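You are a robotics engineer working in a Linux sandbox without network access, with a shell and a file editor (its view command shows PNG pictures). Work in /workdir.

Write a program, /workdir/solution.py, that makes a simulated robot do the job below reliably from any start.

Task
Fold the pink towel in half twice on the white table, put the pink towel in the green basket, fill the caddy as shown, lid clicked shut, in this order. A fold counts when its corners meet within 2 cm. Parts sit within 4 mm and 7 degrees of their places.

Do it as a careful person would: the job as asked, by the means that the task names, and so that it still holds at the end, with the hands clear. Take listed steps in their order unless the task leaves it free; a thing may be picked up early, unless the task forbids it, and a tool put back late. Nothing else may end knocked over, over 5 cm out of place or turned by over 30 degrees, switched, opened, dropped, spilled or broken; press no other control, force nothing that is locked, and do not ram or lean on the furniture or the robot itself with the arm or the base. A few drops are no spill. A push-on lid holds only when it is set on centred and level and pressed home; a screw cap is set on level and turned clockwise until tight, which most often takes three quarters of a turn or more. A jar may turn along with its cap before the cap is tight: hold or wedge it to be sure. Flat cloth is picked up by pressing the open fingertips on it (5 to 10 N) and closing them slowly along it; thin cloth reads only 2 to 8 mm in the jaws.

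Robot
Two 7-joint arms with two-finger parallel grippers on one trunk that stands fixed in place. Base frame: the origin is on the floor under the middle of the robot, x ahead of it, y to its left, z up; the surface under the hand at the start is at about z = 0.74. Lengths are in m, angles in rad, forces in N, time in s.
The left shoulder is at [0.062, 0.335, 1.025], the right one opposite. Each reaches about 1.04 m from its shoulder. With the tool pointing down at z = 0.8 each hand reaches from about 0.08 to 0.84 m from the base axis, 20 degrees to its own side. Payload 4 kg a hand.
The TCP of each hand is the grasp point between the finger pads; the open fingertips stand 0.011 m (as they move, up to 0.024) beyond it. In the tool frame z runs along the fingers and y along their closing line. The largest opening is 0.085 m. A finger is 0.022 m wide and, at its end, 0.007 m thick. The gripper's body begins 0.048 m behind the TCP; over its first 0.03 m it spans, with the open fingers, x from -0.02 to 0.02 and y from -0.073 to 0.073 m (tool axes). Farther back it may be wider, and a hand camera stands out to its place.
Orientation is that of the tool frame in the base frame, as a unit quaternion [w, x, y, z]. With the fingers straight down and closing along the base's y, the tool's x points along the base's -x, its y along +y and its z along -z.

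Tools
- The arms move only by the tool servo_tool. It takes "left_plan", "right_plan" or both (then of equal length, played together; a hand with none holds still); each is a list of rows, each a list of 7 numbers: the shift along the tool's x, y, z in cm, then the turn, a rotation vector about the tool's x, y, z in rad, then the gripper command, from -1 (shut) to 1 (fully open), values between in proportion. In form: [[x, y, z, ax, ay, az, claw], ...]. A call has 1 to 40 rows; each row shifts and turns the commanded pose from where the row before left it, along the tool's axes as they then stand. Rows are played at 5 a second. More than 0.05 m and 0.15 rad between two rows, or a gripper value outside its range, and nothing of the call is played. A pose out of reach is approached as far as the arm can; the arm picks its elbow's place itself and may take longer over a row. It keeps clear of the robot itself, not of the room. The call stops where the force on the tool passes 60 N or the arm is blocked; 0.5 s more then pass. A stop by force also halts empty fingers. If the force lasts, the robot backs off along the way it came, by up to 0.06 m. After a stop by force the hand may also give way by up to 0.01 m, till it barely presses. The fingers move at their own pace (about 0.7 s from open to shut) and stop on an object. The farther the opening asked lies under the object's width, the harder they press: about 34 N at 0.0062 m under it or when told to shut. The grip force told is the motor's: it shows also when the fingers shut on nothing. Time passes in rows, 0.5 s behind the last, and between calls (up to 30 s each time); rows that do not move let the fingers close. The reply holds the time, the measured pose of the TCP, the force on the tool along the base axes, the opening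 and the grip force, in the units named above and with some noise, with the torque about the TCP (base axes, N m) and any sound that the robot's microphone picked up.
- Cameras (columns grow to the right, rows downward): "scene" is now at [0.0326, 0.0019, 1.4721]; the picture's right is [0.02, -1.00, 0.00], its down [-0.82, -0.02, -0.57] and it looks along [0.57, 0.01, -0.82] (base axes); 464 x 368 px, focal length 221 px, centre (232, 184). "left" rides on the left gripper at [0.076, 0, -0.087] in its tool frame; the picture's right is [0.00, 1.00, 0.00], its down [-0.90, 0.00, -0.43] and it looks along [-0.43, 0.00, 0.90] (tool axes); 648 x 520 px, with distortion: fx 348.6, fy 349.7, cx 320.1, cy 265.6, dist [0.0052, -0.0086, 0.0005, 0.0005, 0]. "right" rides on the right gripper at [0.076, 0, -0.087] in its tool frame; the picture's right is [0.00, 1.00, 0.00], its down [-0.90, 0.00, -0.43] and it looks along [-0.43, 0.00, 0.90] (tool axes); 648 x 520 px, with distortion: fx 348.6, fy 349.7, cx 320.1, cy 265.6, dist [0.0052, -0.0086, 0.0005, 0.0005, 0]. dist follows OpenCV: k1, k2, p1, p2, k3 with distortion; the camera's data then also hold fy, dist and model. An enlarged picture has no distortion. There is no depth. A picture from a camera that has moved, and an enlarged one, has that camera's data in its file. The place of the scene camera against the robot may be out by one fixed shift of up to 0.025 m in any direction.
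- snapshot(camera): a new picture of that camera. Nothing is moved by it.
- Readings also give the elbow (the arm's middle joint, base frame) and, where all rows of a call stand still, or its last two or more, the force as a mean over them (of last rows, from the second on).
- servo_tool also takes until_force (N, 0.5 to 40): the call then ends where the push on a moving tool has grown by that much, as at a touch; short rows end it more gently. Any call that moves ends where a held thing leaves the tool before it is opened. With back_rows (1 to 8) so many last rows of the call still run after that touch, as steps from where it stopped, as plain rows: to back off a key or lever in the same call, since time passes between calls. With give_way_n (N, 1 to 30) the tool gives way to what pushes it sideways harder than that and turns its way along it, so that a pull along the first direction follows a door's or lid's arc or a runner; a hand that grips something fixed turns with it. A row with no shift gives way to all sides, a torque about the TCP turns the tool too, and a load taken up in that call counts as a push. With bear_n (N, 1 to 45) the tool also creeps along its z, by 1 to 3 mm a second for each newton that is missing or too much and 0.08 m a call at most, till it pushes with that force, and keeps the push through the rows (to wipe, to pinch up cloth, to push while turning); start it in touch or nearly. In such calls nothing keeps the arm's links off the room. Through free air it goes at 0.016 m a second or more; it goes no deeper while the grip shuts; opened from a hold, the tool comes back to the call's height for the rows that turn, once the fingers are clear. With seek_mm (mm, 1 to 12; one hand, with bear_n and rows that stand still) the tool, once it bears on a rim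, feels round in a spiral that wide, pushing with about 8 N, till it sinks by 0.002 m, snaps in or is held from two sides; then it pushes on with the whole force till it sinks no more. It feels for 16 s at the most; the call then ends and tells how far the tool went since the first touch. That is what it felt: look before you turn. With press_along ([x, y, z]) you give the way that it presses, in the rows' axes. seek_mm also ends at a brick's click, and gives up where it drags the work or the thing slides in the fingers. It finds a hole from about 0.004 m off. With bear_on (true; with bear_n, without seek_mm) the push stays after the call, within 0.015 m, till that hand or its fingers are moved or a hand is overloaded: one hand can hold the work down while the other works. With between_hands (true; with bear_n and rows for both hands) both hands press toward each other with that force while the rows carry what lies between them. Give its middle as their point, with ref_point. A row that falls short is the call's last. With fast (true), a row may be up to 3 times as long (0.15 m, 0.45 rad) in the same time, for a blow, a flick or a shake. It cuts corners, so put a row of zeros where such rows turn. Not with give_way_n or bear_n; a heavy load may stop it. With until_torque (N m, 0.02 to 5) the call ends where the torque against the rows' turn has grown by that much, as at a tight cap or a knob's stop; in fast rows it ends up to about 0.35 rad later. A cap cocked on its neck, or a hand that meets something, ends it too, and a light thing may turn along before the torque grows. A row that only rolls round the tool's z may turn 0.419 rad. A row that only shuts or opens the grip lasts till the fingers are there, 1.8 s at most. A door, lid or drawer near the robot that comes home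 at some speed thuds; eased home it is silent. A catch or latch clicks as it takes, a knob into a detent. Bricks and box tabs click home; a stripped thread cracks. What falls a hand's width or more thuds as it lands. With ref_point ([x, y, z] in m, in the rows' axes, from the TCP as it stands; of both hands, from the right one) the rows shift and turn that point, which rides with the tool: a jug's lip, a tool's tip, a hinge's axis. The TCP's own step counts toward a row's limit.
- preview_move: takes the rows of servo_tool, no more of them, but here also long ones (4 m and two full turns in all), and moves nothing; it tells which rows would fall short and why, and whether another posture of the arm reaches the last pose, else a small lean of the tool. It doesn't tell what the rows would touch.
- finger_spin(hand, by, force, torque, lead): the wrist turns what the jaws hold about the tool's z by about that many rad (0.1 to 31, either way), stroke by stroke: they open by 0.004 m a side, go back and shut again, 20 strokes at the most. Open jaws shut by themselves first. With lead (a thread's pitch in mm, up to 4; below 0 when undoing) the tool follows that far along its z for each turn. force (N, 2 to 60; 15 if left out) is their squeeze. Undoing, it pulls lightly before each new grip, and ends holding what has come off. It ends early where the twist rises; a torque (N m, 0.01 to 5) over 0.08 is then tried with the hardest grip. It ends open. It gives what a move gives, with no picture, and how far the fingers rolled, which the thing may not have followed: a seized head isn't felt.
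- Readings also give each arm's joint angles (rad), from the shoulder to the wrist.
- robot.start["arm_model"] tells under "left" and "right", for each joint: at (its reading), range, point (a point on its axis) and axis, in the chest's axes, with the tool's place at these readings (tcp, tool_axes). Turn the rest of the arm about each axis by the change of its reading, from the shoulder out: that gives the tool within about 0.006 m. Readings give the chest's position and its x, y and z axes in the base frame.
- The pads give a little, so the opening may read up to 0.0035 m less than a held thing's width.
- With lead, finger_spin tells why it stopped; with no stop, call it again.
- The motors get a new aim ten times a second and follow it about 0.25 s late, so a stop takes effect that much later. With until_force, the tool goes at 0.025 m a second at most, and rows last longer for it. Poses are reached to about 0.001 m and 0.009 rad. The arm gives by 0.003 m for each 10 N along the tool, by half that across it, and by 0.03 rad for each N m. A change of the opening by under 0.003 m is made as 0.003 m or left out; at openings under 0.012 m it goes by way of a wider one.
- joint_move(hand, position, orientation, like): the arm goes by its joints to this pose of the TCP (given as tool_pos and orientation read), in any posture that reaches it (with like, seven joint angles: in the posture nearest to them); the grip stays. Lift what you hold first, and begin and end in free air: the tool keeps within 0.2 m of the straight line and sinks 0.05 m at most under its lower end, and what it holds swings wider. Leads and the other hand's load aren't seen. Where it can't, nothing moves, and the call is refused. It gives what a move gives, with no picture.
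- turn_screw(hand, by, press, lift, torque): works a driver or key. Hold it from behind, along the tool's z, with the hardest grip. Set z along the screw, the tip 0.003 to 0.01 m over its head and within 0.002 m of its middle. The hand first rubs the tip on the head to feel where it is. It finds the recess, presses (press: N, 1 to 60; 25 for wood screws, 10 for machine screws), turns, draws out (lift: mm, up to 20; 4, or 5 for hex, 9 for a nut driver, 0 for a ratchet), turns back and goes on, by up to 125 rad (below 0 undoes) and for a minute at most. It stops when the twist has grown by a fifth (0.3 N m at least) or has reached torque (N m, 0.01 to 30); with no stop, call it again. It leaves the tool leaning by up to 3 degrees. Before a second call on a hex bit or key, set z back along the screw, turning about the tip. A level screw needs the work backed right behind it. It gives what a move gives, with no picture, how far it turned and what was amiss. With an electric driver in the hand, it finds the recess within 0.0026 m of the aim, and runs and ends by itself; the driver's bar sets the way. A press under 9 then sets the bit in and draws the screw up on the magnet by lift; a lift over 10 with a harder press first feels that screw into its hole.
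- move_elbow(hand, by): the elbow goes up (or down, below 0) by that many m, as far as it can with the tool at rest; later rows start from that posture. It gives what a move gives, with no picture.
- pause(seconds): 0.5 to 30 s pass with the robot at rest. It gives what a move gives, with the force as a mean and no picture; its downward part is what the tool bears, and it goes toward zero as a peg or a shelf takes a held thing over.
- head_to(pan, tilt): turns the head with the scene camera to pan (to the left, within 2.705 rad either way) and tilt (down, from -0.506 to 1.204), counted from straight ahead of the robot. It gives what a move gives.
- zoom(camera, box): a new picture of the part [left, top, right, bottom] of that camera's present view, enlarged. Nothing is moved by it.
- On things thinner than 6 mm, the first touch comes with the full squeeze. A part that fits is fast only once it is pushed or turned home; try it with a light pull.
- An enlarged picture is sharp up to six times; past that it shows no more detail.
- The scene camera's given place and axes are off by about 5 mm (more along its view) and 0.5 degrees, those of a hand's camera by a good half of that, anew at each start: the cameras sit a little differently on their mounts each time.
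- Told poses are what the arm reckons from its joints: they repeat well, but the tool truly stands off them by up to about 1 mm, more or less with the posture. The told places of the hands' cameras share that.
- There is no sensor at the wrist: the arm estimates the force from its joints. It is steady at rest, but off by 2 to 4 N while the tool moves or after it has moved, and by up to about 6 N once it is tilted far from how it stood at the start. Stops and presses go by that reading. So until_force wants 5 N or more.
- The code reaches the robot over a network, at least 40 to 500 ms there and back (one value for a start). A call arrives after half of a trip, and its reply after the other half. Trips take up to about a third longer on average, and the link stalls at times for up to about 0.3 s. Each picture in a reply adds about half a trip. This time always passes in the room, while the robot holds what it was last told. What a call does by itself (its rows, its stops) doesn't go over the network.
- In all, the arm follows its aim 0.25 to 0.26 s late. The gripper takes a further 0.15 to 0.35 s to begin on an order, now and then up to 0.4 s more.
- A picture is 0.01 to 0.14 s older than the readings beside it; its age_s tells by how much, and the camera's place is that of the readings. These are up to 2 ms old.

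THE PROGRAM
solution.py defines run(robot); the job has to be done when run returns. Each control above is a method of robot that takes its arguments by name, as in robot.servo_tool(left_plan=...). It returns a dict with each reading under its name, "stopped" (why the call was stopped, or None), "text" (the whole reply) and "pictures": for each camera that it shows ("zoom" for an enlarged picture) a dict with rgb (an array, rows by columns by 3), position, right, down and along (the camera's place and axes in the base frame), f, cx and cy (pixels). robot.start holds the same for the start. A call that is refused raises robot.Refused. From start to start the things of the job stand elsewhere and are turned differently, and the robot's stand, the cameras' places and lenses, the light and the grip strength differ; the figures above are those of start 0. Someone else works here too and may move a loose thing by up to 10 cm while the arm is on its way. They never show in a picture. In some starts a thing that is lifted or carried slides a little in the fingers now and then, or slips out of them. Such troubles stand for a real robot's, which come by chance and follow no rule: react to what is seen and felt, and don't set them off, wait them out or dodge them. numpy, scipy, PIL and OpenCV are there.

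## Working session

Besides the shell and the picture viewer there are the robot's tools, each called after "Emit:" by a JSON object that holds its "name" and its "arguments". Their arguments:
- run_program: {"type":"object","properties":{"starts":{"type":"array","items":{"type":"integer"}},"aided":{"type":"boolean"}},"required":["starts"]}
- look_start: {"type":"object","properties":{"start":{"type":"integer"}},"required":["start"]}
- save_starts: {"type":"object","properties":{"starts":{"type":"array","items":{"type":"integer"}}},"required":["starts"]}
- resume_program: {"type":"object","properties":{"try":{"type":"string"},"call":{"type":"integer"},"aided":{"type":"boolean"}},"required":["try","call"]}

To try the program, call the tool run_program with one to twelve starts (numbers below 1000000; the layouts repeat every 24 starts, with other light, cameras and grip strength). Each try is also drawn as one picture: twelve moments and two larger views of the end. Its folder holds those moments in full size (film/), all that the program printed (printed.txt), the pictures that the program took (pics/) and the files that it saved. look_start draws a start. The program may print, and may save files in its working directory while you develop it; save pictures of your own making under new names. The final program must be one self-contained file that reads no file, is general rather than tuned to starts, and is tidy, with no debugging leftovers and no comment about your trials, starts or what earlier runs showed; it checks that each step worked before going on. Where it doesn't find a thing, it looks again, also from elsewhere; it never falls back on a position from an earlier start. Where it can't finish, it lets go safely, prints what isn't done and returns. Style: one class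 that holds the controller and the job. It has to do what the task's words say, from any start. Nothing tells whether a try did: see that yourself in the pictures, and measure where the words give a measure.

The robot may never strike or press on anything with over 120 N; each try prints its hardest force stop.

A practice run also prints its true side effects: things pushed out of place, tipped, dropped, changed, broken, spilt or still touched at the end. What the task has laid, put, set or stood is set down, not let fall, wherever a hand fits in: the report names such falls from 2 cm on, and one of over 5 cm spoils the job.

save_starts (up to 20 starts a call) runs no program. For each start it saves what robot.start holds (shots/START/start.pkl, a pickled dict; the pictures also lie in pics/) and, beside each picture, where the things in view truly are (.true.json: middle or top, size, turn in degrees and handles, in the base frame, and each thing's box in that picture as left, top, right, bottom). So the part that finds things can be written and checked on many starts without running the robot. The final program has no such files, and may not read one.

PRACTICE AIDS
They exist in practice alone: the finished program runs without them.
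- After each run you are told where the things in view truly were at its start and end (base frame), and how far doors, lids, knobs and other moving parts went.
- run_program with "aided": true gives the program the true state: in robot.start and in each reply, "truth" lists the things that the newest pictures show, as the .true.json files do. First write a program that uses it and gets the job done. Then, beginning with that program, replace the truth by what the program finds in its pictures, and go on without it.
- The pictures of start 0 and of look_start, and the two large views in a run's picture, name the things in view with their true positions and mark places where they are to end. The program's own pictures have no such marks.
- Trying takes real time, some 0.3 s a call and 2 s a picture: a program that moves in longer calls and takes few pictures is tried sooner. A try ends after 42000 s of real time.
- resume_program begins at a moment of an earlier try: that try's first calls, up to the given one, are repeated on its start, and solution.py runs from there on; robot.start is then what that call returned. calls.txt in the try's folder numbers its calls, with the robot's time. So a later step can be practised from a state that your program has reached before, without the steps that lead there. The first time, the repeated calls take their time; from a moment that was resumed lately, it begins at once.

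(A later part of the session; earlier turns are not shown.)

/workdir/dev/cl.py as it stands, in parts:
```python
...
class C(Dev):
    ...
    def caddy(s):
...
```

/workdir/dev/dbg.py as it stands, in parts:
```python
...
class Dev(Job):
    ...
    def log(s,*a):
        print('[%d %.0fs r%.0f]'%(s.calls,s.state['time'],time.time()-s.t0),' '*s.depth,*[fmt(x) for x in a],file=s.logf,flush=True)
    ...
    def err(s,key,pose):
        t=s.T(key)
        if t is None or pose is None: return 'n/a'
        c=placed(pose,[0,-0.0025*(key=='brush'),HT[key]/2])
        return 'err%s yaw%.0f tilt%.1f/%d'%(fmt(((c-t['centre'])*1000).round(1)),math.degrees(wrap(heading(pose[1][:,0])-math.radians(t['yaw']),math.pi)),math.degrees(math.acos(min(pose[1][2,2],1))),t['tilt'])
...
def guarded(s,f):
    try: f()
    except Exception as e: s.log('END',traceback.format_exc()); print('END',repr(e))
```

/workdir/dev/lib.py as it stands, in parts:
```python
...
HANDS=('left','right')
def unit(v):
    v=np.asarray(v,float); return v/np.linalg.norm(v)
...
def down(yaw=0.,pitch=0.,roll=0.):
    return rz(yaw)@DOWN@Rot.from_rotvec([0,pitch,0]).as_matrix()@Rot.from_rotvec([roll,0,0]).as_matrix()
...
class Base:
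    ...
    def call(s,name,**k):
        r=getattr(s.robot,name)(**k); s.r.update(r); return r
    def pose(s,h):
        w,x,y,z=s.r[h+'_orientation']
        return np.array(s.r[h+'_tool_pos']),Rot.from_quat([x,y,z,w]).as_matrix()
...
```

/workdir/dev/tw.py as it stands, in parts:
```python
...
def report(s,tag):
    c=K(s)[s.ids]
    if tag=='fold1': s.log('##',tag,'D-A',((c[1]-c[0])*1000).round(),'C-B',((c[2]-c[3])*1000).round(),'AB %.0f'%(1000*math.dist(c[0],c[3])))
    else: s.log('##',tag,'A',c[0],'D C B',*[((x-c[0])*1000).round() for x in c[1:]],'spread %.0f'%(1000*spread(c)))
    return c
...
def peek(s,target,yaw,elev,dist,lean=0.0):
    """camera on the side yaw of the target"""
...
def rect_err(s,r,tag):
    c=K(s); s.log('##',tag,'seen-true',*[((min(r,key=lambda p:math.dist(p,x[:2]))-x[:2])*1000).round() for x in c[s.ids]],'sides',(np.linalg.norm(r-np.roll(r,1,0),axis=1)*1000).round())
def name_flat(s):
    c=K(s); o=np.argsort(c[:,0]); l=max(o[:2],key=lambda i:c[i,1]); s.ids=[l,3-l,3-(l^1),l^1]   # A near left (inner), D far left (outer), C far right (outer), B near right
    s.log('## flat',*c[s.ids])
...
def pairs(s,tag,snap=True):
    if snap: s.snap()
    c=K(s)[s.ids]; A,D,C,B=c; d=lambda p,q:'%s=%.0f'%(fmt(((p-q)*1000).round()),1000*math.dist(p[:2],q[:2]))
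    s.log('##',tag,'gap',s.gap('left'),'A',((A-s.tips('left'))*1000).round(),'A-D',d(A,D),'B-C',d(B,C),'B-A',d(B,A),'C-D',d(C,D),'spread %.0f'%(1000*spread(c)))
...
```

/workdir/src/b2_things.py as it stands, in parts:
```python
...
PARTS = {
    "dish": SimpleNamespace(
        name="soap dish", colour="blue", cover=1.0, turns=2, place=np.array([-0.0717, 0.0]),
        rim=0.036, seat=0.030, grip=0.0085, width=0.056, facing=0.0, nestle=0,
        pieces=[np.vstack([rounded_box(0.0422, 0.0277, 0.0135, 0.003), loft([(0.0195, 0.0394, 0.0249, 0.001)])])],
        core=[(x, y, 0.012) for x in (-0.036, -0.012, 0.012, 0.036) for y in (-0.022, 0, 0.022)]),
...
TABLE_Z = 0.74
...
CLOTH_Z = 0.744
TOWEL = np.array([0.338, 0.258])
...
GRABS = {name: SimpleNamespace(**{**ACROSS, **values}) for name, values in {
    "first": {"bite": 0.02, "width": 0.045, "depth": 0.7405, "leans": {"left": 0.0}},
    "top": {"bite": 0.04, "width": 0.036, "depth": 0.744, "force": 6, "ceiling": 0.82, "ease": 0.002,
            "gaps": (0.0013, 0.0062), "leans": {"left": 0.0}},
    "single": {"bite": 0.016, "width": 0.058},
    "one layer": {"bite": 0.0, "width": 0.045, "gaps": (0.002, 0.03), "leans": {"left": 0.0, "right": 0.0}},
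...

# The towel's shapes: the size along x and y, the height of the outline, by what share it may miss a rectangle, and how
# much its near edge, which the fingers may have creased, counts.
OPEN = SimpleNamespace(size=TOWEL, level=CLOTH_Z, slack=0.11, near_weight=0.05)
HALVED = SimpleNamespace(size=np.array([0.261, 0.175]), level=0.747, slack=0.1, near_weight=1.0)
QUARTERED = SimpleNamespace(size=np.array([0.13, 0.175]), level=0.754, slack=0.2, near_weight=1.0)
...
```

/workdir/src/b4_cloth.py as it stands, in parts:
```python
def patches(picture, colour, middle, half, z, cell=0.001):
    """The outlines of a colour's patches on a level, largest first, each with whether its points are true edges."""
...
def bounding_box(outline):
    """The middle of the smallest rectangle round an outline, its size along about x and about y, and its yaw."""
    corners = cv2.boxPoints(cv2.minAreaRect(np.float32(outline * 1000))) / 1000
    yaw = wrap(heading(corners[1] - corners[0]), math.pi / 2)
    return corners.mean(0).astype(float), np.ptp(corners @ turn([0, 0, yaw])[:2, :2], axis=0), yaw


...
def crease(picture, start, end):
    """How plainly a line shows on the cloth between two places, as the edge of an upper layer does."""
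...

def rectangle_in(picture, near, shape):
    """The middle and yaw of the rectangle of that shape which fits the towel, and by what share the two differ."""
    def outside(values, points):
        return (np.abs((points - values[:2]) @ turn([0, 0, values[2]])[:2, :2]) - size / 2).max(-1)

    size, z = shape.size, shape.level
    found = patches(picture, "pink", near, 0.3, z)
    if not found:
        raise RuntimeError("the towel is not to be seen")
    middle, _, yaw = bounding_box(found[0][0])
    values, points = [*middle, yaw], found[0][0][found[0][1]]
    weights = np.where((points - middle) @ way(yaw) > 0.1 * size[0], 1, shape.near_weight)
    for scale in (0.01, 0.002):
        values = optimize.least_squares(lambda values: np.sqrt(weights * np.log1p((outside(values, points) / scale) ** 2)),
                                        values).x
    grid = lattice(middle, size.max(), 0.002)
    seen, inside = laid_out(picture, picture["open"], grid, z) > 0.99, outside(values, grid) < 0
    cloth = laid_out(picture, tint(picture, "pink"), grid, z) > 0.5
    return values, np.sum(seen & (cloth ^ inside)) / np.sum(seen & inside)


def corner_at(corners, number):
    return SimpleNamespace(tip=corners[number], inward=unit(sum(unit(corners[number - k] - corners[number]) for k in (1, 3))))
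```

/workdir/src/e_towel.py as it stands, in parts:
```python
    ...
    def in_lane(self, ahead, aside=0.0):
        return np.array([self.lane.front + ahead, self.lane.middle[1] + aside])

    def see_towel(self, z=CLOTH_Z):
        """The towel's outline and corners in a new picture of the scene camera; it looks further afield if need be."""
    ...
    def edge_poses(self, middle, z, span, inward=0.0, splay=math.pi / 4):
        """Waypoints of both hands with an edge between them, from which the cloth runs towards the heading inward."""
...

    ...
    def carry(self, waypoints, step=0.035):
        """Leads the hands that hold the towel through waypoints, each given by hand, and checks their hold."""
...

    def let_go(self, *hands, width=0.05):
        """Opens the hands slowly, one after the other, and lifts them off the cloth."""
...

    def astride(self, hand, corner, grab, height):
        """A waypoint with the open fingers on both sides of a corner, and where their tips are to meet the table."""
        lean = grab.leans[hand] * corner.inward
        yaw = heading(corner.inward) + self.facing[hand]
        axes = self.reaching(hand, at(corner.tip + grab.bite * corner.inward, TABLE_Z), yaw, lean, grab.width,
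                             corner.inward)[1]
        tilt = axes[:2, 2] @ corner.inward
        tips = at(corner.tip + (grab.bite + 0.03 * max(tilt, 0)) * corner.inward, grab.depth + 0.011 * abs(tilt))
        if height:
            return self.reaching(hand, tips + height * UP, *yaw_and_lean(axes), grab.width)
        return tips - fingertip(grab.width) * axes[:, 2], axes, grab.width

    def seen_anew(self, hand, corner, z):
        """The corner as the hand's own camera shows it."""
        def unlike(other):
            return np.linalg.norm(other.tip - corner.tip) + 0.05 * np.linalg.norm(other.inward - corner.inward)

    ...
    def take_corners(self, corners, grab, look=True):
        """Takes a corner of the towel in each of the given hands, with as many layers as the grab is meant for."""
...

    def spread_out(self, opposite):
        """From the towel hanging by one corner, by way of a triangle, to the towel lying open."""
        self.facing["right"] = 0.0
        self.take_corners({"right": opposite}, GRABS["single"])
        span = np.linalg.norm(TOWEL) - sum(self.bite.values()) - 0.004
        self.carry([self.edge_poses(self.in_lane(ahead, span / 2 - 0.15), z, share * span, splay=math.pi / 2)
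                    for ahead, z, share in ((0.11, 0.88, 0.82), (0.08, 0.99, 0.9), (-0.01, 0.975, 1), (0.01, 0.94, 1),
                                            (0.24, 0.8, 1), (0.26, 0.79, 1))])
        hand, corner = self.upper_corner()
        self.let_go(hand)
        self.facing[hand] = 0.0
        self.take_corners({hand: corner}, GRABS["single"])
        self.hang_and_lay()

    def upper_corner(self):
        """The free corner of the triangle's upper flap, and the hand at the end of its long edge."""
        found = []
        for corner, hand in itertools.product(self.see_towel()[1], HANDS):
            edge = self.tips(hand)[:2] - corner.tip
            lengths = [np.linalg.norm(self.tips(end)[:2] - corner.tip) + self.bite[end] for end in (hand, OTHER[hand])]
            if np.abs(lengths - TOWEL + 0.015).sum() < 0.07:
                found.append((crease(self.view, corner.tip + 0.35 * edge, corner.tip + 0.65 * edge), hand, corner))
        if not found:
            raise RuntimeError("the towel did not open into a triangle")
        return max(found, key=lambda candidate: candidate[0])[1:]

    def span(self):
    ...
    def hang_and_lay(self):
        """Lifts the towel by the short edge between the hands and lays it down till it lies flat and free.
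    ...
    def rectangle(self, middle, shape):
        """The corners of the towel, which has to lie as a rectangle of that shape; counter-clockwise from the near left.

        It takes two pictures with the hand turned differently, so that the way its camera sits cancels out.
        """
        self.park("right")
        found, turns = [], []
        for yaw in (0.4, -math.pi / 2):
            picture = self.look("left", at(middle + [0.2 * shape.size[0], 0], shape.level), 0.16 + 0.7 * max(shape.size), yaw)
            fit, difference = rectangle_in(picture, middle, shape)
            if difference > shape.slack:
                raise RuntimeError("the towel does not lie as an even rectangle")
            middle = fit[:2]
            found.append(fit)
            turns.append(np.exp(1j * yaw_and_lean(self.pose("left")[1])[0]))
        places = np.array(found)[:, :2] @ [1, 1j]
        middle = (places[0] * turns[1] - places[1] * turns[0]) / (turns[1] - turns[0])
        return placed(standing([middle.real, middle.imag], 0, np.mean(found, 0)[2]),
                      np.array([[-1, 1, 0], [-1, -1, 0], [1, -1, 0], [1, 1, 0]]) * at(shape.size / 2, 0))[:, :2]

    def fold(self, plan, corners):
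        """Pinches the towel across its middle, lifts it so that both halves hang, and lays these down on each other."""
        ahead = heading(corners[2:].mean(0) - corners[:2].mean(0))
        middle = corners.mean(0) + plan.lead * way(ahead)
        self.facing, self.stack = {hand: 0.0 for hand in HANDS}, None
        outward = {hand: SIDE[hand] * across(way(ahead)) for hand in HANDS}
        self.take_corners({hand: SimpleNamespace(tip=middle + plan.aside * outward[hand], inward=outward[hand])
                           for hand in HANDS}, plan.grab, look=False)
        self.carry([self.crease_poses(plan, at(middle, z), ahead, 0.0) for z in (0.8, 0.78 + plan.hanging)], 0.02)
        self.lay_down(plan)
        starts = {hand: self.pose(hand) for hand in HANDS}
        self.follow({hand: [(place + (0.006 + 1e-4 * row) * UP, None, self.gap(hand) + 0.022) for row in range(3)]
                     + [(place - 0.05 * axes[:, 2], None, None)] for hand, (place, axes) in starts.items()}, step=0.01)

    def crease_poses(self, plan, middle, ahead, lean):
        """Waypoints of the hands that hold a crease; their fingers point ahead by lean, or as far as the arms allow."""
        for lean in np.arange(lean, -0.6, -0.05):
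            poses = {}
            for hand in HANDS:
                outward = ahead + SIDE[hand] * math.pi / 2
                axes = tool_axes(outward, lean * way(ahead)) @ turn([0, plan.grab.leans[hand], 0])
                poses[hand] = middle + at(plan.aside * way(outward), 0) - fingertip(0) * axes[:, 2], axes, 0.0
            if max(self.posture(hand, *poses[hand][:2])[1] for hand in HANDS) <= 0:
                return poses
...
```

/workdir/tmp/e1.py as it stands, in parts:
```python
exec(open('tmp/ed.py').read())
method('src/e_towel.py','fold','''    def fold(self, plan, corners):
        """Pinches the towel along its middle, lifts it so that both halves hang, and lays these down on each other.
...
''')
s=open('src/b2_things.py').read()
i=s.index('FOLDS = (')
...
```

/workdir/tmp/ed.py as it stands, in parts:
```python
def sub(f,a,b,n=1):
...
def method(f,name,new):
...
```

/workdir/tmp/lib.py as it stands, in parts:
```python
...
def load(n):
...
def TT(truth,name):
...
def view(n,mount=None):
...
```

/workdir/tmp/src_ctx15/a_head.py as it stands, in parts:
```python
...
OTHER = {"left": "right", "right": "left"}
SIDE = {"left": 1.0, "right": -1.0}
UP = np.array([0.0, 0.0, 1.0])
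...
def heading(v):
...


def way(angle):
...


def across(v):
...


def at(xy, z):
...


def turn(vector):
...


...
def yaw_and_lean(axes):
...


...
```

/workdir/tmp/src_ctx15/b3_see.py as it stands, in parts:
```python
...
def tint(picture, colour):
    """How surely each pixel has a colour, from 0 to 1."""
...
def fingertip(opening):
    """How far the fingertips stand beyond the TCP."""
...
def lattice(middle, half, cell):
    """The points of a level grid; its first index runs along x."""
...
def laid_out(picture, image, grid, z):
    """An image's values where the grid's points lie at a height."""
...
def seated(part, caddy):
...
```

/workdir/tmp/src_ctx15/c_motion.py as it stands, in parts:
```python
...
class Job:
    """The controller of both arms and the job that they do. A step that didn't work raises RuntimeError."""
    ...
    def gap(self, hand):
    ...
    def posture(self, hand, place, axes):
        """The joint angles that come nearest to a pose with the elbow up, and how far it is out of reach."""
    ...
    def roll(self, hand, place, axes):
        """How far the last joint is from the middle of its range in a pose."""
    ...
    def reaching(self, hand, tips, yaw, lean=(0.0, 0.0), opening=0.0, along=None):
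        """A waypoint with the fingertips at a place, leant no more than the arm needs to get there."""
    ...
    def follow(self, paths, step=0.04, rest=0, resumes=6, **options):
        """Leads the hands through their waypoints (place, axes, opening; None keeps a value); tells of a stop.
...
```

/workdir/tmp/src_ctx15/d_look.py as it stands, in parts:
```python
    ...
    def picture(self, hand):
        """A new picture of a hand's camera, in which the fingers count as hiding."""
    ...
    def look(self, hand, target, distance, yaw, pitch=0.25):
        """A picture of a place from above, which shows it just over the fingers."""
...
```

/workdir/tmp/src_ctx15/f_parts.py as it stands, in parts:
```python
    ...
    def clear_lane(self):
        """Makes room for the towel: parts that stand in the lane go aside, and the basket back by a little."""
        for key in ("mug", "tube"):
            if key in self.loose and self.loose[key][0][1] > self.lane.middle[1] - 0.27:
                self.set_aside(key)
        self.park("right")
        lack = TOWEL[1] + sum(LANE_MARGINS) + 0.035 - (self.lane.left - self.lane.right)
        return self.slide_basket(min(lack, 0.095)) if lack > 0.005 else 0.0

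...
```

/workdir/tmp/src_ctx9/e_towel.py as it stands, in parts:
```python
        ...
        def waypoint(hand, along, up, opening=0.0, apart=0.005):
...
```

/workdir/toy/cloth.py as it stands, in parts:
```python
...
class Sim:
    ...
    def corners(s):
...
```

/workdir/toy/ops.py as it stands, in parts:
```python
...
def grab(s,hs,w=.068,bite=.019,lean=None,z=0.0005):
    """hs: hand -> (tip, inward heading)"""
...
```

View /workdir/tmp/m.png

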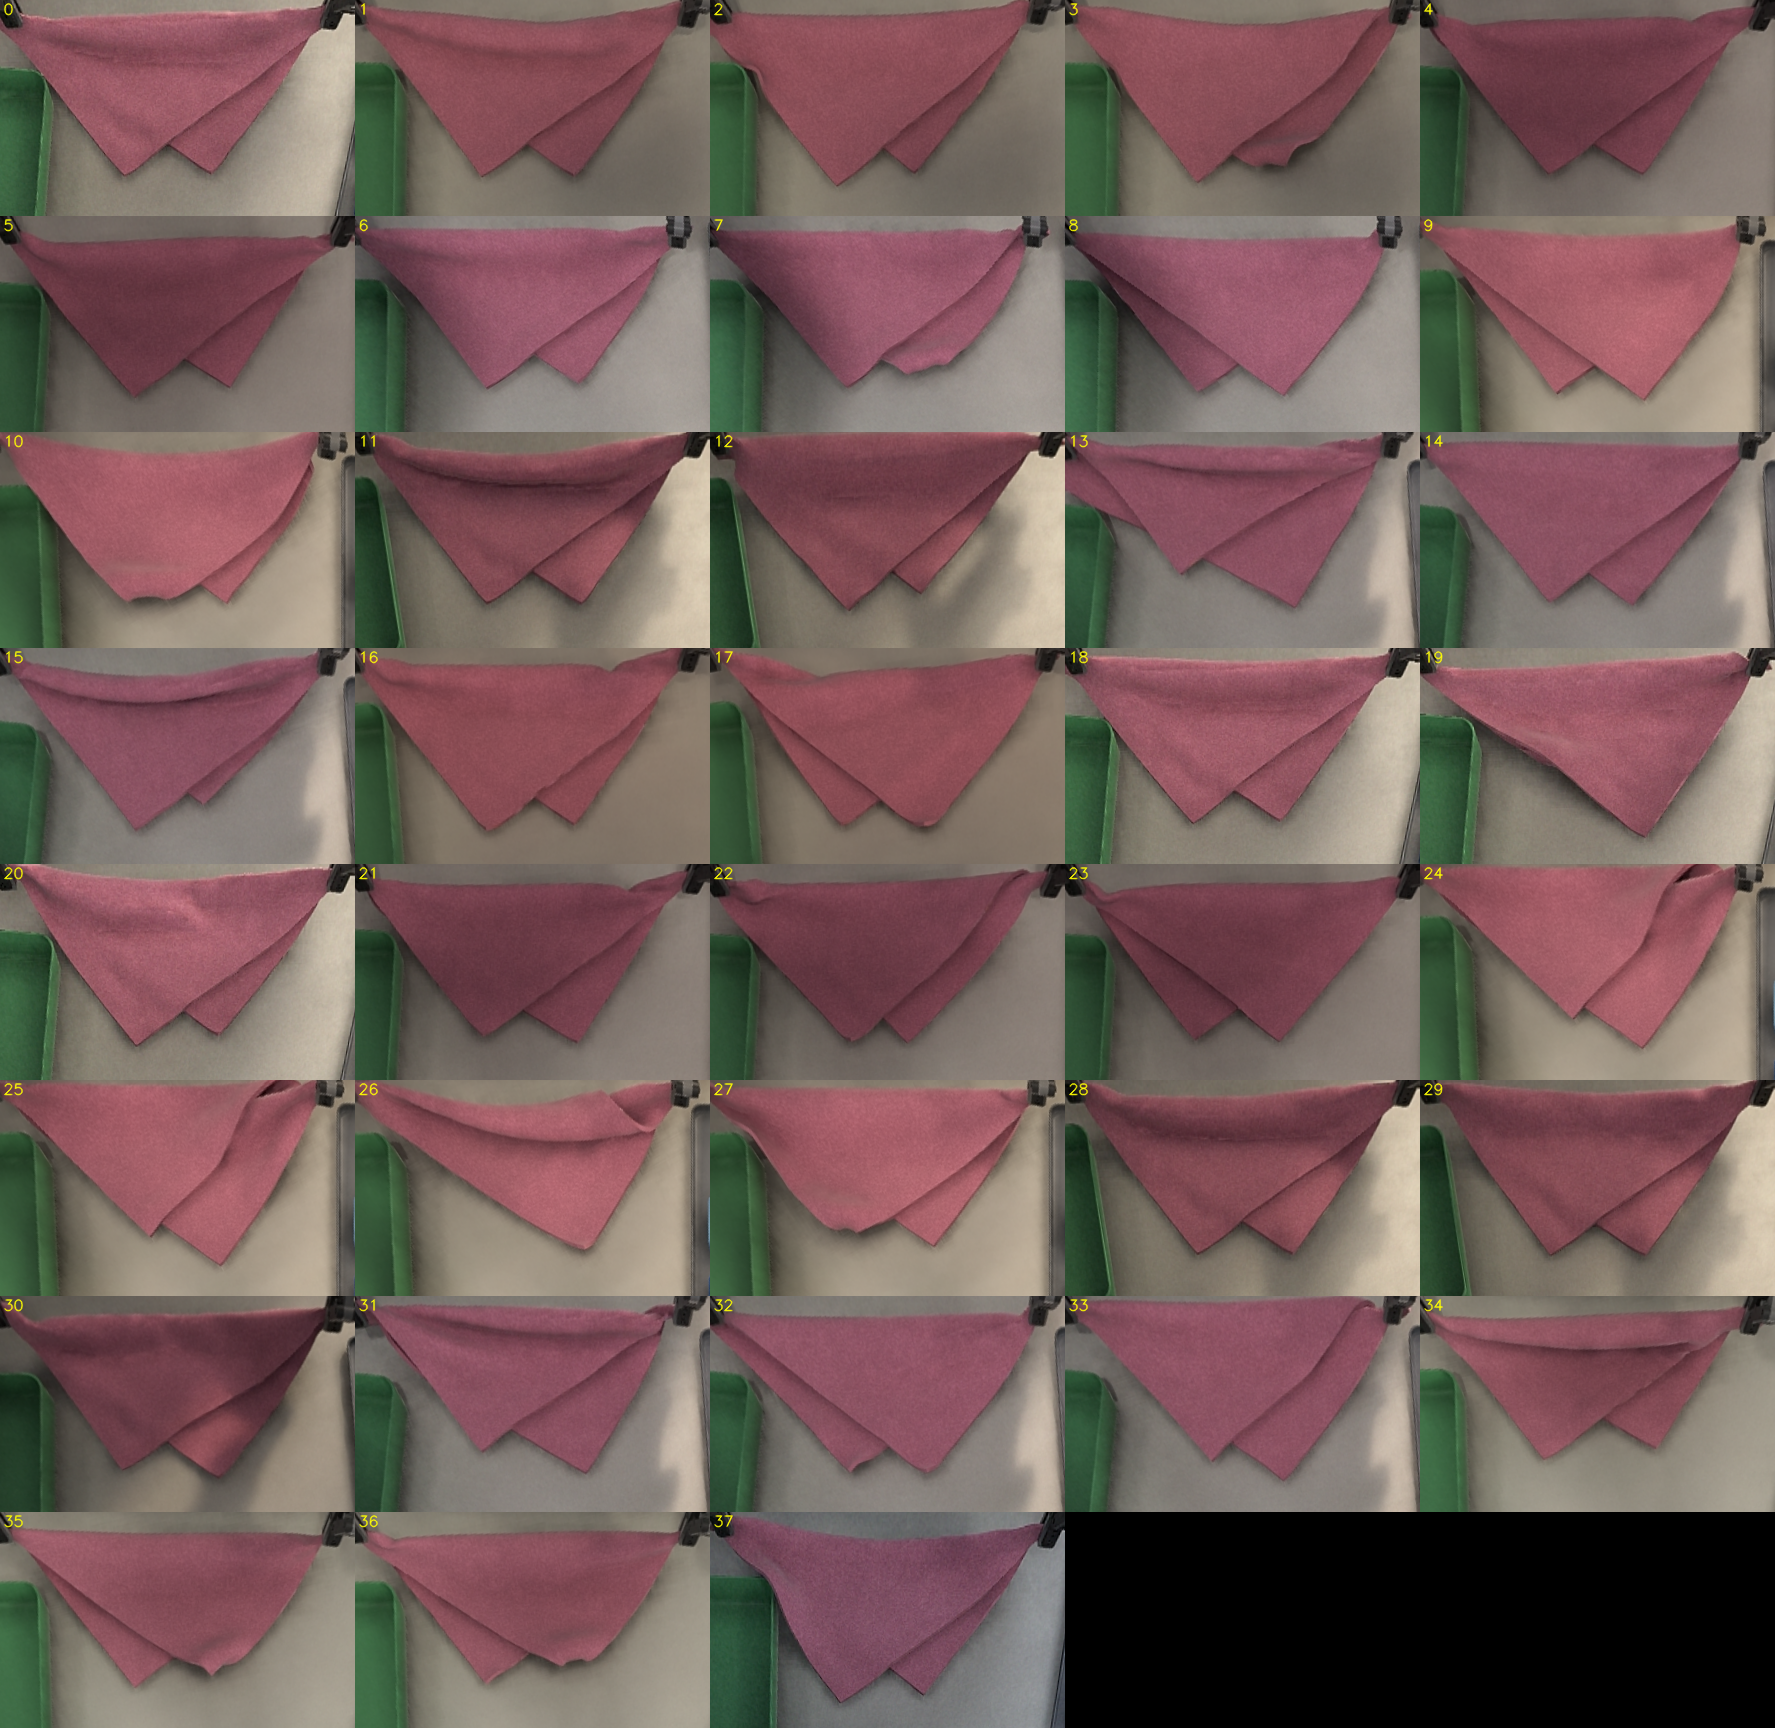

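```bash
cd /workdir; cat > tmp/e.py <<'EOF'
exec(open('tmp/ed.py').read())
method('e_towel.py','astride','''
    def astride(self, hand, corner, grab, height):
        """A waypoint with the open fingers on both sides of a corner, turned against it no more than the arm needs."""
        spot = corner.tip + grab.bite * corner.inward
        for angle in (0.0, 0.2, -0.2, 0.4, -0.4, 0.6, -0.6, 0.0):
            inward = way(heading(corner.inward) + angle)
            place, axes, _ = self.reaching(hand, at(spot, TABLE_Z), heading(inward) + self.facing[hand],
                                           grab.leans[hand] * inward, grab.width, inward)
            tilt = axes[:2, 2] @ inward
            if self.posture(hand, place, axes)[1] <= 0 and abs(tilt) < 0.6:
                break
        tips = at(spot + 0.03 * max(tilt, 0) * inward, grab.depth + 0.011 * abs(tilt))
        if height:
            return self.reaching(hand, tips + height * UP, *yaw_and_lean(axes), grab.width)
        return tips - fingertip(grab.width) * axes[:, 2], axes, grab.width
''')
method('e_towel.py','spread_out','''
    def spread_out(self, opposite):
        """From the towel hanging by one corner, by way of a triangle, to the towel lying open."""
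        self.facing["right"] = 0.0
        self.take_corners({"right": opposite}, GRABS["single"])
        span = np.linalg.norm(TOWEL) - sum(self.bite.values()) - 0.004
        stations = [(0.11, 0.88, 0.82), (0.08, 0.99, 0.9), (-0.01, 0.975, 1), (0.01, 0.94, 1)]
        for _ in range(2):
            self.carry([self.edge_poses(self.in_lane(ahead, span / 2 - 0.15) + self.nearer(), z, share * span,
                                        splay=math.pi / 2)
                        for ahead, z, share in stations + [(0.24, 0.8, 1), (0.26, 0.79, 1)]])
            hand, corner = self.upper_corner()
            if corner is not None:
                self.let_go(hand)
                self.facing[hand] = 0.0
                self.take_corners({hand: corner}, GRABS["single"])
                return self.hang_and_lay()
            edge = max(-0.1, 0.24 - self.lane.front - self.nearer()[0])
            stations = [(0.16, 0.99, 0.95), (edge, 0.99, 1), (edge, 0.925, 1), (0.0, 0.92, 1)]
        raise RuntimeError("the towel did not open into a triangle")

    def nearer(self):
        """By how much the triangle is laid off the lane, so that the right hand reaches its free corners."""
        arm = self.in_lane(0.13, 0.075) - self.shoulder["right"][:2]
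        return -max(np.linalg.norm(arm) - 0.79, 0) * unit(arm)
''')
method('e_towel.py','upper_corner','''
    def upper_corner(self):
        """The hand at the end of the long edge of the triangle's upper flap, and that flap's free corner, if it shows."""
        found = [(0.005, None, None)]
        for corner, hand in itertools.product(self.see_towel()[1], HANDS):
            edge = self.tips(hand)[:2] - corner.tip
            lengths = [np.linalg.norm(self.tips(end)[:2] - corner.tip) + self.bite[end] for end in (hand, OTHER[hand])]
            if np.abs(lengths - TOWEL + 0.015).sum() < 0.07:
                found.append((crease(self.view, corner.tip + 0.35 * edge, corner.tip + 0.65 * edge), hand, corner))
        return max(found, key=lambda candidate: candidate[0])[1:]
''')
sub('f_parts.py','self.lane.middle[1] - 0.27:','self.lane.middle[1] + self.nearer()[1] - 0.27:')
method('b4_cloth.py','rectangle_in','''
def rectangle_in(picture, near, shape):
    """The middle and yaw of the rectangle of that shape which fits the towel, and whether the towel fills it evenly."""
    def local(values, points):
        return (points - values[:2]) @ turn([0, 0, values[2]])[:2, :2]

    def outside(values, points):
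        return (np.abs(local(values, points)) - shape.size / 2).max(-1)

    found = patches(picture, "pink", near, 0.3, shape.level)
    if not found:
        raise RuntimeError("the towel is not to be seen")
    middle, _, yaw = bounding_box(found[0][0])
    values, points = np.append(middle, yaw), found[0][0][found[0][1]]
    weights = np.where(local(values, points)[:, 0] > 0.1 * shape.size[0], 1, shape.near_weight)
    for scale in (0.01, 0.002):
        values = optimize.least_squares(
            lambda values: np.sqrt(weights * np.log1p((outside(values, points) / scale) ** 2)), values).x
    grid = lattice(middle, shape.size.max(), 0.002)
    seen, inside = laid_out(picture, picture["open"], grid, shape.level) > 0.99, outside(values, grid) < 0
    cloth = laid_out(picture, tint(picture, "pink"), grid, shape.level) > 0.5
    spread = local(values, found[0][0])
    overhang = np.array([-spread.min(0), spread.max(0)]) - shape.size / 2
    return values, np.sum(seen & (cloth ^ inside)) / np.sum(seen & inside), overhang
''')
EOF
python3 tmp/e.py; cat > tmp/fl2.py <<'EOF'
exec(open('tmp/lib.py').read())
cases=pickle.load(open('tmp/flat.pkl','rb'))
for k,fs in enumerate(cases):
    for f in fs:
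        p=view(f); c=np.array(TT(p['truth'],'pink towel')['own_corners'])[:,:2]
        v,d,o=rectangle_in(p,c.mean(0),OPEN)
        loc=(c-v[:2])@turn([0,0,v[2]])[:2,:2]; far=loc[np.argsort(loc[:,0])[2:]]; far=far[np.argsort(far[:,1])]
        print(k,f[9:].split('/')[0],'diff %.3f'%d,'over near,right,far,left',(o.ravel()*1000).round(),'far corners err',((far-[[.169,-.129],[.169,.129]])*1000).round().tolist())
for f,sh in (('011',HALVED),('014',HALVED),('036',QUARTERED),('040',QUARTERED)):
    p=view('runs/072_start21/my/%s_rectangle.png'%f); v,d,o=rectangle_in(p,np.array([.57,-.02]),sh); print(f,v,'diff %.3f'%d,(o.ravel()*1000).round())
EOF
python3 tmp/fl2.py
```

```text
0 start0 diff 0.082 over near,right,far,left [-0.  1.  2. 15.] far corners err [[1.0, -3.0], [-49.0, -20.0]]
1 start0 diff 0.136 over near,right,far,left [-19.   5.   5.   5.] far corners err [[-25.0, 4.0], [7.0, -1.0]]
2 start0 diff 0.047 over near,right,far,left [-2. -0.  1.  1.] far corners err [[2.0, -2.0], [-1.0, -2.0]]
3 start12 diff 0.031 over near,right,far,left [5. 3. 2. 3.] far corners err [[-5.0, -2.0], [-7.0, -2.0]]
3 start12 diff 0.030 over near,right,far,left [6. 2. 2. 4.] far corners err [[-3.0, 3.0], [-5.0, 2.0]]
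4 start12 diff 0.046 over near,right,far,left [ 4.  2.  2. 16.] far corners err [[-6.0, -1.0], [-7.0, -1.0]]
5 start12 diff 0.051 over near,right,far,left [ 4.  2.  2. 13.] far corners err [[-8.0, -1.0], [-6.0, 0.0]]
6 start21 diff 0.057 over near,right,far,left [-2.  0.  1.  6.] far corners err [[2.0, -1.0], [1.0, -0.0]]
6 start21 diff 0.055 over near,right,far,left [-3. -0.  2.  5.] far corners err [[-1.0, -4.0], [-2.0, -3.0]]
7 start21 diff 0.035 over near,right,far,left [-2. -1.  2.  3.] far corners err [[1.0, -1.0], [2.0, -2.0]]
7 start21 diff 0.031 over near,right,far,left [-3.  0.  2.  3.] far corners err [[-1.0, -3.0], [-2.0, -4.0]]
8 start23 diff 0.025 over near,right,far,left [5. 1. 2. 3.] far corners err [[-5.0, -2.0], [-5.0, -3.0]]
8 start23 diff 0.024 over near,right,far,left [3. 1. 2. 3.] far corners err [[-9.0, 1.0], [-9.0, 0.0]]
9 start3 diff 0.121 over near,right,far,left [-7. -2.  1.  8.] far corners err [[-8.0, 3.0], [-6.0, 1.0]]
10 start3 diff 0.056 over near,right,far,left [ 0. -1.  1.  6.] far corners err [[-5.0, 4.0], [-4.0, 2.0]]
10 start3 diff 0.065 over near,right,far,left [ 0. -1.  1.  3.] far corners err [[2.0, 3.0], [4.0, 1.0]]
11 start3 diff 0.049 over near,right,far,left [-5.  1.  1.  2.] far corners err [[-3.0, 0.0], [-6.0, -2.0]]
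11 start3 diff 0.056 over near,right,far,left [-4. -0.  1.  0.] far corners err [[4.0, 1.0], [2.0, -1.0]]
12 start5 diff 0.140 over near,right,far,left [-11.   0.   2.  17.] far corners err [[-2.0, -1.0], [1.0, -4.0]]
13 start5 diff 0.057 over near,right,far,left [-3.  0.  1.  8.] far corners err [[2.0, -2.0], [2.0, -0.0]]
13 start5 diff 0.067 over near,right,far,left [-4.  0.  1.  6.] far corners err [[-2.0, -2.0], [-2.0, -1.0]]
14 start8 diff 0.053 over near,right,far,left [-1.  3.  2. 12.] far corners err [[-5.0, -6.0], [-5.0, -5.0]]
14 start8 diff 0.056 over near,right,far,left [-1.  2.  2. 13.] far corners err [[-6.0, 1.0], [-6.0, 1.0]]
15 start21 diff 0.054 over near,right,far,left [-1. -0.  1.  7.] far corners err [[1.0, -2.0], [-0.0, -1.0]]
15 start21 diff 0.060 over near,right,far,left [-3.  0.  1.  7.] far corners err [[-2.0, -3.0], [-2.0, -2.0]]
16 start0 diff 0.070 over near,right,far,left [-6. -0.  1.  9.] far corners err [[1.0, -3.0], [1.0, -2.0]]
16 start0 diff 0.069 over near,right,far,left [-5.  1.  1.  5.] far corners err [[-1.0, -1.0], [-2.0, 0.0]]
011 [ 0.5681 -0.0151  0.0571] diff 0.047 [ 0.  1.  2. -4.]
014 [ 0.5695 -0.0166  0.1005] diff 0.058 [ 1.  1. -0.  0.]
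036 [ 0.5796 -0.0233 -0.0503] diff 0.065 [2. 0. 7. 1.]
040 [ 0.5814 -0.0205 -0.0544] diff 0.067 [ 2.  0.  7. -1.]
```

```bash
cd /workdir; cat > tmp/e.py <<'EOF'
exec(open('tmp/ed.py').read())
sub('b4_cloth.py','''    spread = local(values, found[0][0])
    overhang = np.array([-spread.min(0), spread.max(0)]) - shape.size / 2
    return values, np.sum(seen & (cloth ^ inside)) / np.sum(seen & inside), overhang
''','''    spread = local(values, found[0][0])
    overhang = np.array([-spread.min(0), spread.max(0)]) - shape.size / 2
    return values, (np.sum(seen & (cloth ^ inside)) < shape.slack * np.sum(seen & inside)
                    and shape.play[0] < overhang.min() and overhang.max() < shape.play[1])
''')
s=open('src/b2_things.py').read()
s=s[:s.index("# The towel's shapes")]+'''# The towel's shapes: the size along x and y; the height of the outline; by what share of its area, and how far inward
# and outward, it may miss a rectangle; how much its near half, which the fingers may have creased, counts.
OPEN = SimpleNamespace(size=TOWEL, level=CLOTH_Z, slack=0.16, play=(-0.014, 0.028), near_weight=0.05)
HALVED = SimpleNamespace(size=np.array([0.261, 0.175]), level=0.747, slack=0.12, play=(-0.014, 0.014), near_weight=1.0)
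QUARTERED = SimpleNamespace(size=np.array([0.133, 0.175]), level=0.754, slack=0.18, play=(-0.018, 0.018), near_weight=1.0)

# The folds. aside: how far from the middle the hands pinch; lead: how far the pinch is shifted away from the robot,
# since the lower half falls behind as it is laid down; hanging: how far the halves hang down; leans: how the fingers
# point ahead on the way down; end: where in the lane the crease comes to lie.
FIRST_FOLD = SimpleNamespace(aside=0.085, grab=GRABS["one layer"], lead=0.002, hanging=0.155,
                             leans=(1.55, 1.55, 1.55, 1.3, 0.9, 0.7), end=0.08)
SECOND_FOLD = SimpleNamespace(aside=0.06, grab=GRABS["two layers"], lead=0.001, hanging=0.115,
                              leans=(1.55, 1.55, 1.5, 1.3, 1.0, 0.8), end=0.12)
LAYING = (1.48, 1.12), (1.42, 0.97), (0.97, 0.77), (0.58, 0.45), (0.2, 0.13), (0, 0)
LAG_PER_LEAN = 0.0045
'''
open('src/b2_things.py','w').write(s)
sub('e_towel.py','''            fit, difference = rectangle_in(picture, middle, shape)
            if difference > shape.slack:
''','''            fit, even = rectangle_in(picture, middle, shape)
            if not even:
''')
method('e_towel.py','lay_down','')
method('e_towel.py','fold','''
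    def fold(self, plan, corners):
        """Pinches the towel across its middle, lifts it so that both halves hang, and lays these down on each other.

        They are drawn towards the robot as they come down. The fingers point along the table while the ends land, as
        far as the arms allow, so that the lower layers don't fall behind round a bend.
        """
        path = [self.crease_poses(plan, at(self.in_lane(plan.end + back * plan.hanging), 0.755 + up * plan.hanging),
                                  0.0, lean) for (back, up), lean in zip(LAYING, plan.leans)]
        bend = np.mean([math.acos(waypoint["left"][1][0, 2] / math.cos(plan.grab.leans["left"])) for waypoint in path[1:3]])
        ahead = heading(corners[2:].mean(0) - corners[:2].mean(0))
        middle = corners.mean(0) + (plan.lead + LAG_PER_LEAN * bend) * way(ahead)
        self.facing, self.stack = {hand: 0.0 for hand in HANDS}, None
        outward = {hand: SIDE[hand] * across(way(ahead)) for hand in HANDS}
        self.take_corners({hand: SimpleNamespace(tip=middle + plan.aside * outward[hand], inward=outward[hand])
                           for hand in HANDS}, plan.grab, look=False)
        self.carry([self.crease_poses(plan, at(middle, z), ahead, 0.0) for z in (0.8, 0.78 + plan.hanging)] + path[:1], 0.02)
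        self.call("pause", seconds=1.0)
        self.carry(path[1:], 0.02)
        starts = {hand: self.pose(hand) for hand in HANDS}
        self.follow({hand: [(place + (0.006 + 1e-4 * row) * UP, None, self.gap(hand) + 0.022) for row in range(3)]
                     + [(place - 0.05 * axes[:, 2], None, None)] for hand, (place, axes) in starts.items()}, step=0.01)
''')
sub('e_towel.py','''math.acos(waypoint["left"][1][0, 2] / math.cos(plan.grab.leans["left"]))''','''math.atan2(-waypoint["left"][1][2, 2], waypoint["left"][1][0, 2])''')
EOF
python3 tmp/e.py; grep -n "def crease_poses" -B3 -A18 src/e_towel.py
cat > dev/h12.py <<'EOF'
def run(robot):
    s=Dev(robot); s.log('layout',s.layout)
    rect,check,again,lift,towel=s.rectangle,s.check_corners,s.hang_anew,s.lift_towel,s.fold_and_stow
    def rect2(middle,shape):
        r=None
        try: r=rect(middle,shape)
        finally:
            if shape is OPEN: name_flat(s); s.log('## parity',s.ids[0])
            elif shape is HALVED: report(s,'fold1')
            else: pairs(s,'fold2',False)
        rect_err(s,r,'rect'); return r
    def check2(c,limit):
        try: c=check(c,limit)
        finally:
            if c.tip[1]>s.lane.left: pairs(s,'basket',False)
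        peek(s,at(c.tip+0.008*c.inward,0.755),heading(-c.inward),0.7,0.2,0.35)
        return c
    def timed(f):
        def g(*a,**k):
            if time.time()-s.t0>LIMIT: raise SystemError('enough')
            return f(*a,**k)
        return g
    def towel2():
        try: towel()
        except SystemError: s.log('## towel given up')
    fill=s.fill
    def fill2(key):
        if time.time()-s.t0>LIMIT+3300: raise SystemError('enough')
        fill(key)
    s.rectangle=rect2; s.check_corners=check2; s.hang_anew=timed(again); s.lift_towel=timed(lift); s.fold_and_stow=towel2; s.fill=fill2
    guarded(s,s.work)
    if s.caddy is not None:
        s.look('right',s.caddy[0]+0.05*UP,0.35,0.0)
        for key in s.filled: s.log('FINAL',key,s.err(key,seated(PARTS[key],s.caddy)))
LIMIT=5400
EOF
dev/build.sh dev/tw.py dev/h12.py; python3 tmp/names.py
cat > tmp/t2.py <<'EOF'
exec(open('tmp/lib.py').read())
j=Job.__new__(Job); j.shoulder={h:np.array([0.06,0.33*SIDE[h],1.025]) for h in HANDS}; j.facing={h:0. for h in HANDS}
for front,y in ((.29,.0),(.29,.15),(.3,.28),(.416,-.02),(.415,.3),(.4,.18),(.36,-.05)):
    j.lane=SimpleNamespace(front=front,middle=np.array([front+.15,y]))
    c=SimpleNamespace(tip=j.in_lane(.13,.075)+j.nearer(),inward=way(-.2)); w=j.astride('right',c,GRABS['single'],0)
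    edge = max(-0.1, 0.24 - j.lane.front - j.nearer()[0]); span=.39
    P=[j.edge_poses(j.in_lane(a,span/2-.15)+j.nearer(),z,span,splay=math.pi/2) for a,z in ((edge,.99),(edge,.925),(0,.92),(.26,.79))]
    print(front,y,j.nearer(),'corner',np.round(yaw_and_lean(w[1])[0],2),yaw_and_lean(w[1])[1].round(2),round(j.posture('right',*w[:2])[1],3),[(round(j.posture(h,*p[h][:2])[1],2),round(float(np.linalg.norm(yaw_and_lean(p[h][1])[1])),2),round(j.roll(h,*p[h][:2]),1)) for p in P for h in HANDS])
    for plan in (FIRST_FOLD,SECOND_FOLD):
        for h in HANDS:
            o=SIDE[h]*across(way(0.05)); w=j.astride(h,SimpleNamespace(tip=j.in_lane(.16)+plan.aside*o,inward=o),plan.grab,0); print('    ',h,round(yaw_and_lean(w[1])[0],2),yaw_and_lean(w[1])[1].round(2),end='')
    print()
EOF
python3 tmp/t2.py
```

```text
319-        self.follow({hand: [(place + (0.006 + 1e-4 * row) * UP, None, self.gap(hand) + 0.022) for row in range(3)]
320-                     + [(place - 0.05 * axes[:, 2], None, None)] for hand, (place, axes) in starts.items()}, step=0.01)
321-
322:    def crease_poses(self, plan, middle, ahead, lean):
323-        """Waypoints of the hands that hold a crease; their fingers point ahead by lean, or as far as the arms allow."""
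324-        for lean in np.arange(lean, -0.6, -0.05):
325-            poses = {}
326-            for hand in HANDS:
327-                outward = ahead + SIDE[hand] * math.pi / 2
328-                axes = tool_axes(outward, lean * way(ahead)) @ turn([0, plan.grab.leans[hand], 0])
329-                poses[hand] = middle + at(plan.aside * way(outward), 0) - fingertip(0) * axes[:, 2], axes, 0.0
330-            if max(self.posture(hand, *poses[hand][:2])[1] for hand in HANDS) <= 0:
331-                return poses
332-        return {hand: self.reaching(hand, middle + at(SIDE[hand] * plan.aside * across(way(ahead)), 0),
333-                                    ahead + SIDE[hand] * math.pi / 2) for hand in HANDS}
334-
335-    def turn_round(self, middle):
336-        """Turns the halved towel on the table by a quarter turn, under the open fingertips."""
337-        self.park("right")
338-        start = self.reaching("left", at(middle, 0.8), 0.0, opening=FULL_OPENING)
339-        self.swing("left", *start)
340-        self.move("left", *start)
undefined set()
unknown attrs set()
unused {'TAG', 'RUN', 'framed', 'state21', 'on_plane', 'state9', 'name_corners', 'top_view', 'state0', 'watch_folds'} set()
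0.29 0.0 [0. 0.] corner -0.2 [ 0.15 -0.03] -0.185 [(np.float64(-0.1), 0.15, -1.4), (np.float64(-0.12), 0.15, 0.9), (np.float64(-0.04), 0.15, -1.4), (np.float64(-0.07), 0.15, 0.9), (np.float64(-0.07), 0.15, -1.4), (np.float64(-0.1), 0.15, 1.1), (np.float64(-0.21), 0.15, -1.5), (np.float64(-0.2), 0.15, 1.3)]
     left 1.62 [-0.  0.]     right -1.52 [ 0. -0.]     left 1.62 [ 0.01 -0.2 ]     right -1.52 [-0.01  0.2 ]
0.29 0.15 [0. 0.] corner -0.2 [ 0.15 -0.03] -0.062 [(np.float64(-0.11), 0.15, -2.1), (-0.19, 0.15, 0.6), (np.float64(-0.06), 0.15, -2.1), (np.float64(-0.15), 0.15, 0.6), (np.float64(-0.09), 0.15, -2.0), (np.float64(-0.18), 0.15, 0.7), (np.float64(-0.2), 0.15, -1.8), (np.float64(-0.14), 0.15, 1.1)]
     left 1.62 [-0.  0.]     right -1.52 [ 0. -0.]     left 1.62 [ 0.01 -0.2 ]     right -1.52 [-0.01  0.2 ]
0.3 0.28 [0. 0.] corner 0.0 [0.55 0.  ] 0.004 [(-0.14, 0.15, -2.5), (-0.17, 0.15, 0.4), (np.float64(-0.13), 0.15, -2.5), (-0.21, 0.15, 0.4), (np.float64(-0.16), 0.15, -2.4), (np.float64(-0.19), 0.15, 0.5), (np.float64(-0.15), 0.15, -2.0), (np.float64(-0.06), 0.15, 0.9)]
     left 1.62 [-0.  0.]     right -1.52 [ 0. -0.]     left 1.62 [ 0.01 -0.2 ]     right -1.52 [-0.01  0.2 ]
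0.416 -0.02 [0. 0.] corner -0.2 [ 0.15 -0.03] -0.112 [(np.float64(-0.14), 0.15, -1.3), (np.float64(-0.16), 0.15, 1.2), (np.float64(-0.1), 0.15, -1.3), (np.float64(-0.11), 0.15, 1.2), (np.float64(-0.18), 0.15, -1.4), (np.float64(-0.19), 0.15, 1.3), (np.float64(-0.09), 0.15, -1.5), (np.float64(-0.08), 0.15, 1.4)]
     left 1.62 [-0.  0.]     right -1.52 [ 0. -0.]     left 1.62 [ 0.01 -0.2 ]     right -1.52 [-0.01  0.2 ]
0.415 0.3 [-0.0372 -0.0541] corner 0.0 [0.53 0.  ] 0.005 [(-0.14, 0.15, -2.3), (-0.17, 0.15, 0.5), (np.float64(-0.13), 0.15, -2.3), (-0.21, 0.15, 0.5), (-0.19, 0.15, -2.1), (np.float64(-0.17), 0.15, 0.7), (np.float64(-0.09), 0.15, -1.9), (np.float64(-0.02), 0.15, 1.0)]
     left 1.62 [-0.  0.]     right -1.52 [-0.01  0.2 ]     left 1.62 [ 0.01 -0.2 ]     right -1.52 [-0.01  0.27]
0.4 0.18 [0. 0.] corner -0.2 [ 0.32 -0.06] 0.003 [(-0.15, 0.15, -2.1), (-0.18, 0.15, 0.7), (np.float64(-0.11), 0.15, -2.1), (np.float64(-0.2), 0.15, 0.7), (np.float64(-0.18), 0.15, -2.0), (np.float64(-0.2), 0.15, 0.8), (np.float64(-0.09), 0.15, -1.8), (np.float64(-0.03), 0.15, 1.1)]
     left 1.62 [-0.  0.]     right -1.52 [ 0. -0.]     left 1.62 [ 0.01 -0.2 ]     right -1.52 [-0.01  0.2 ]
0.36 -0.05 [0. 0.] corner -0.2 [ 0.15 -0.03] -0.174 [(np.float64(-0.12), 0.15, -1.1), (np.float64(-0.11), 0.15, 1.2), (np.float64(-0.07), 0.15, -1.1), (np.float64(-0.06), 0.15, 1.2), (np.float64(-0.14), 0.15, -1.3), (np.float64(-0.13), 0.15, 1.3), (np.float64(-0.14), 0.15, -1.4), (np.float64(-0.14), 0.15, 1.4)]
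     left 1.62 [-0.  0.]     right -1.52 [ 0. -0.]     left 1.62 [ 0.01 -0.2 ]     right -1.52 [-0.01  0.2 ]
```

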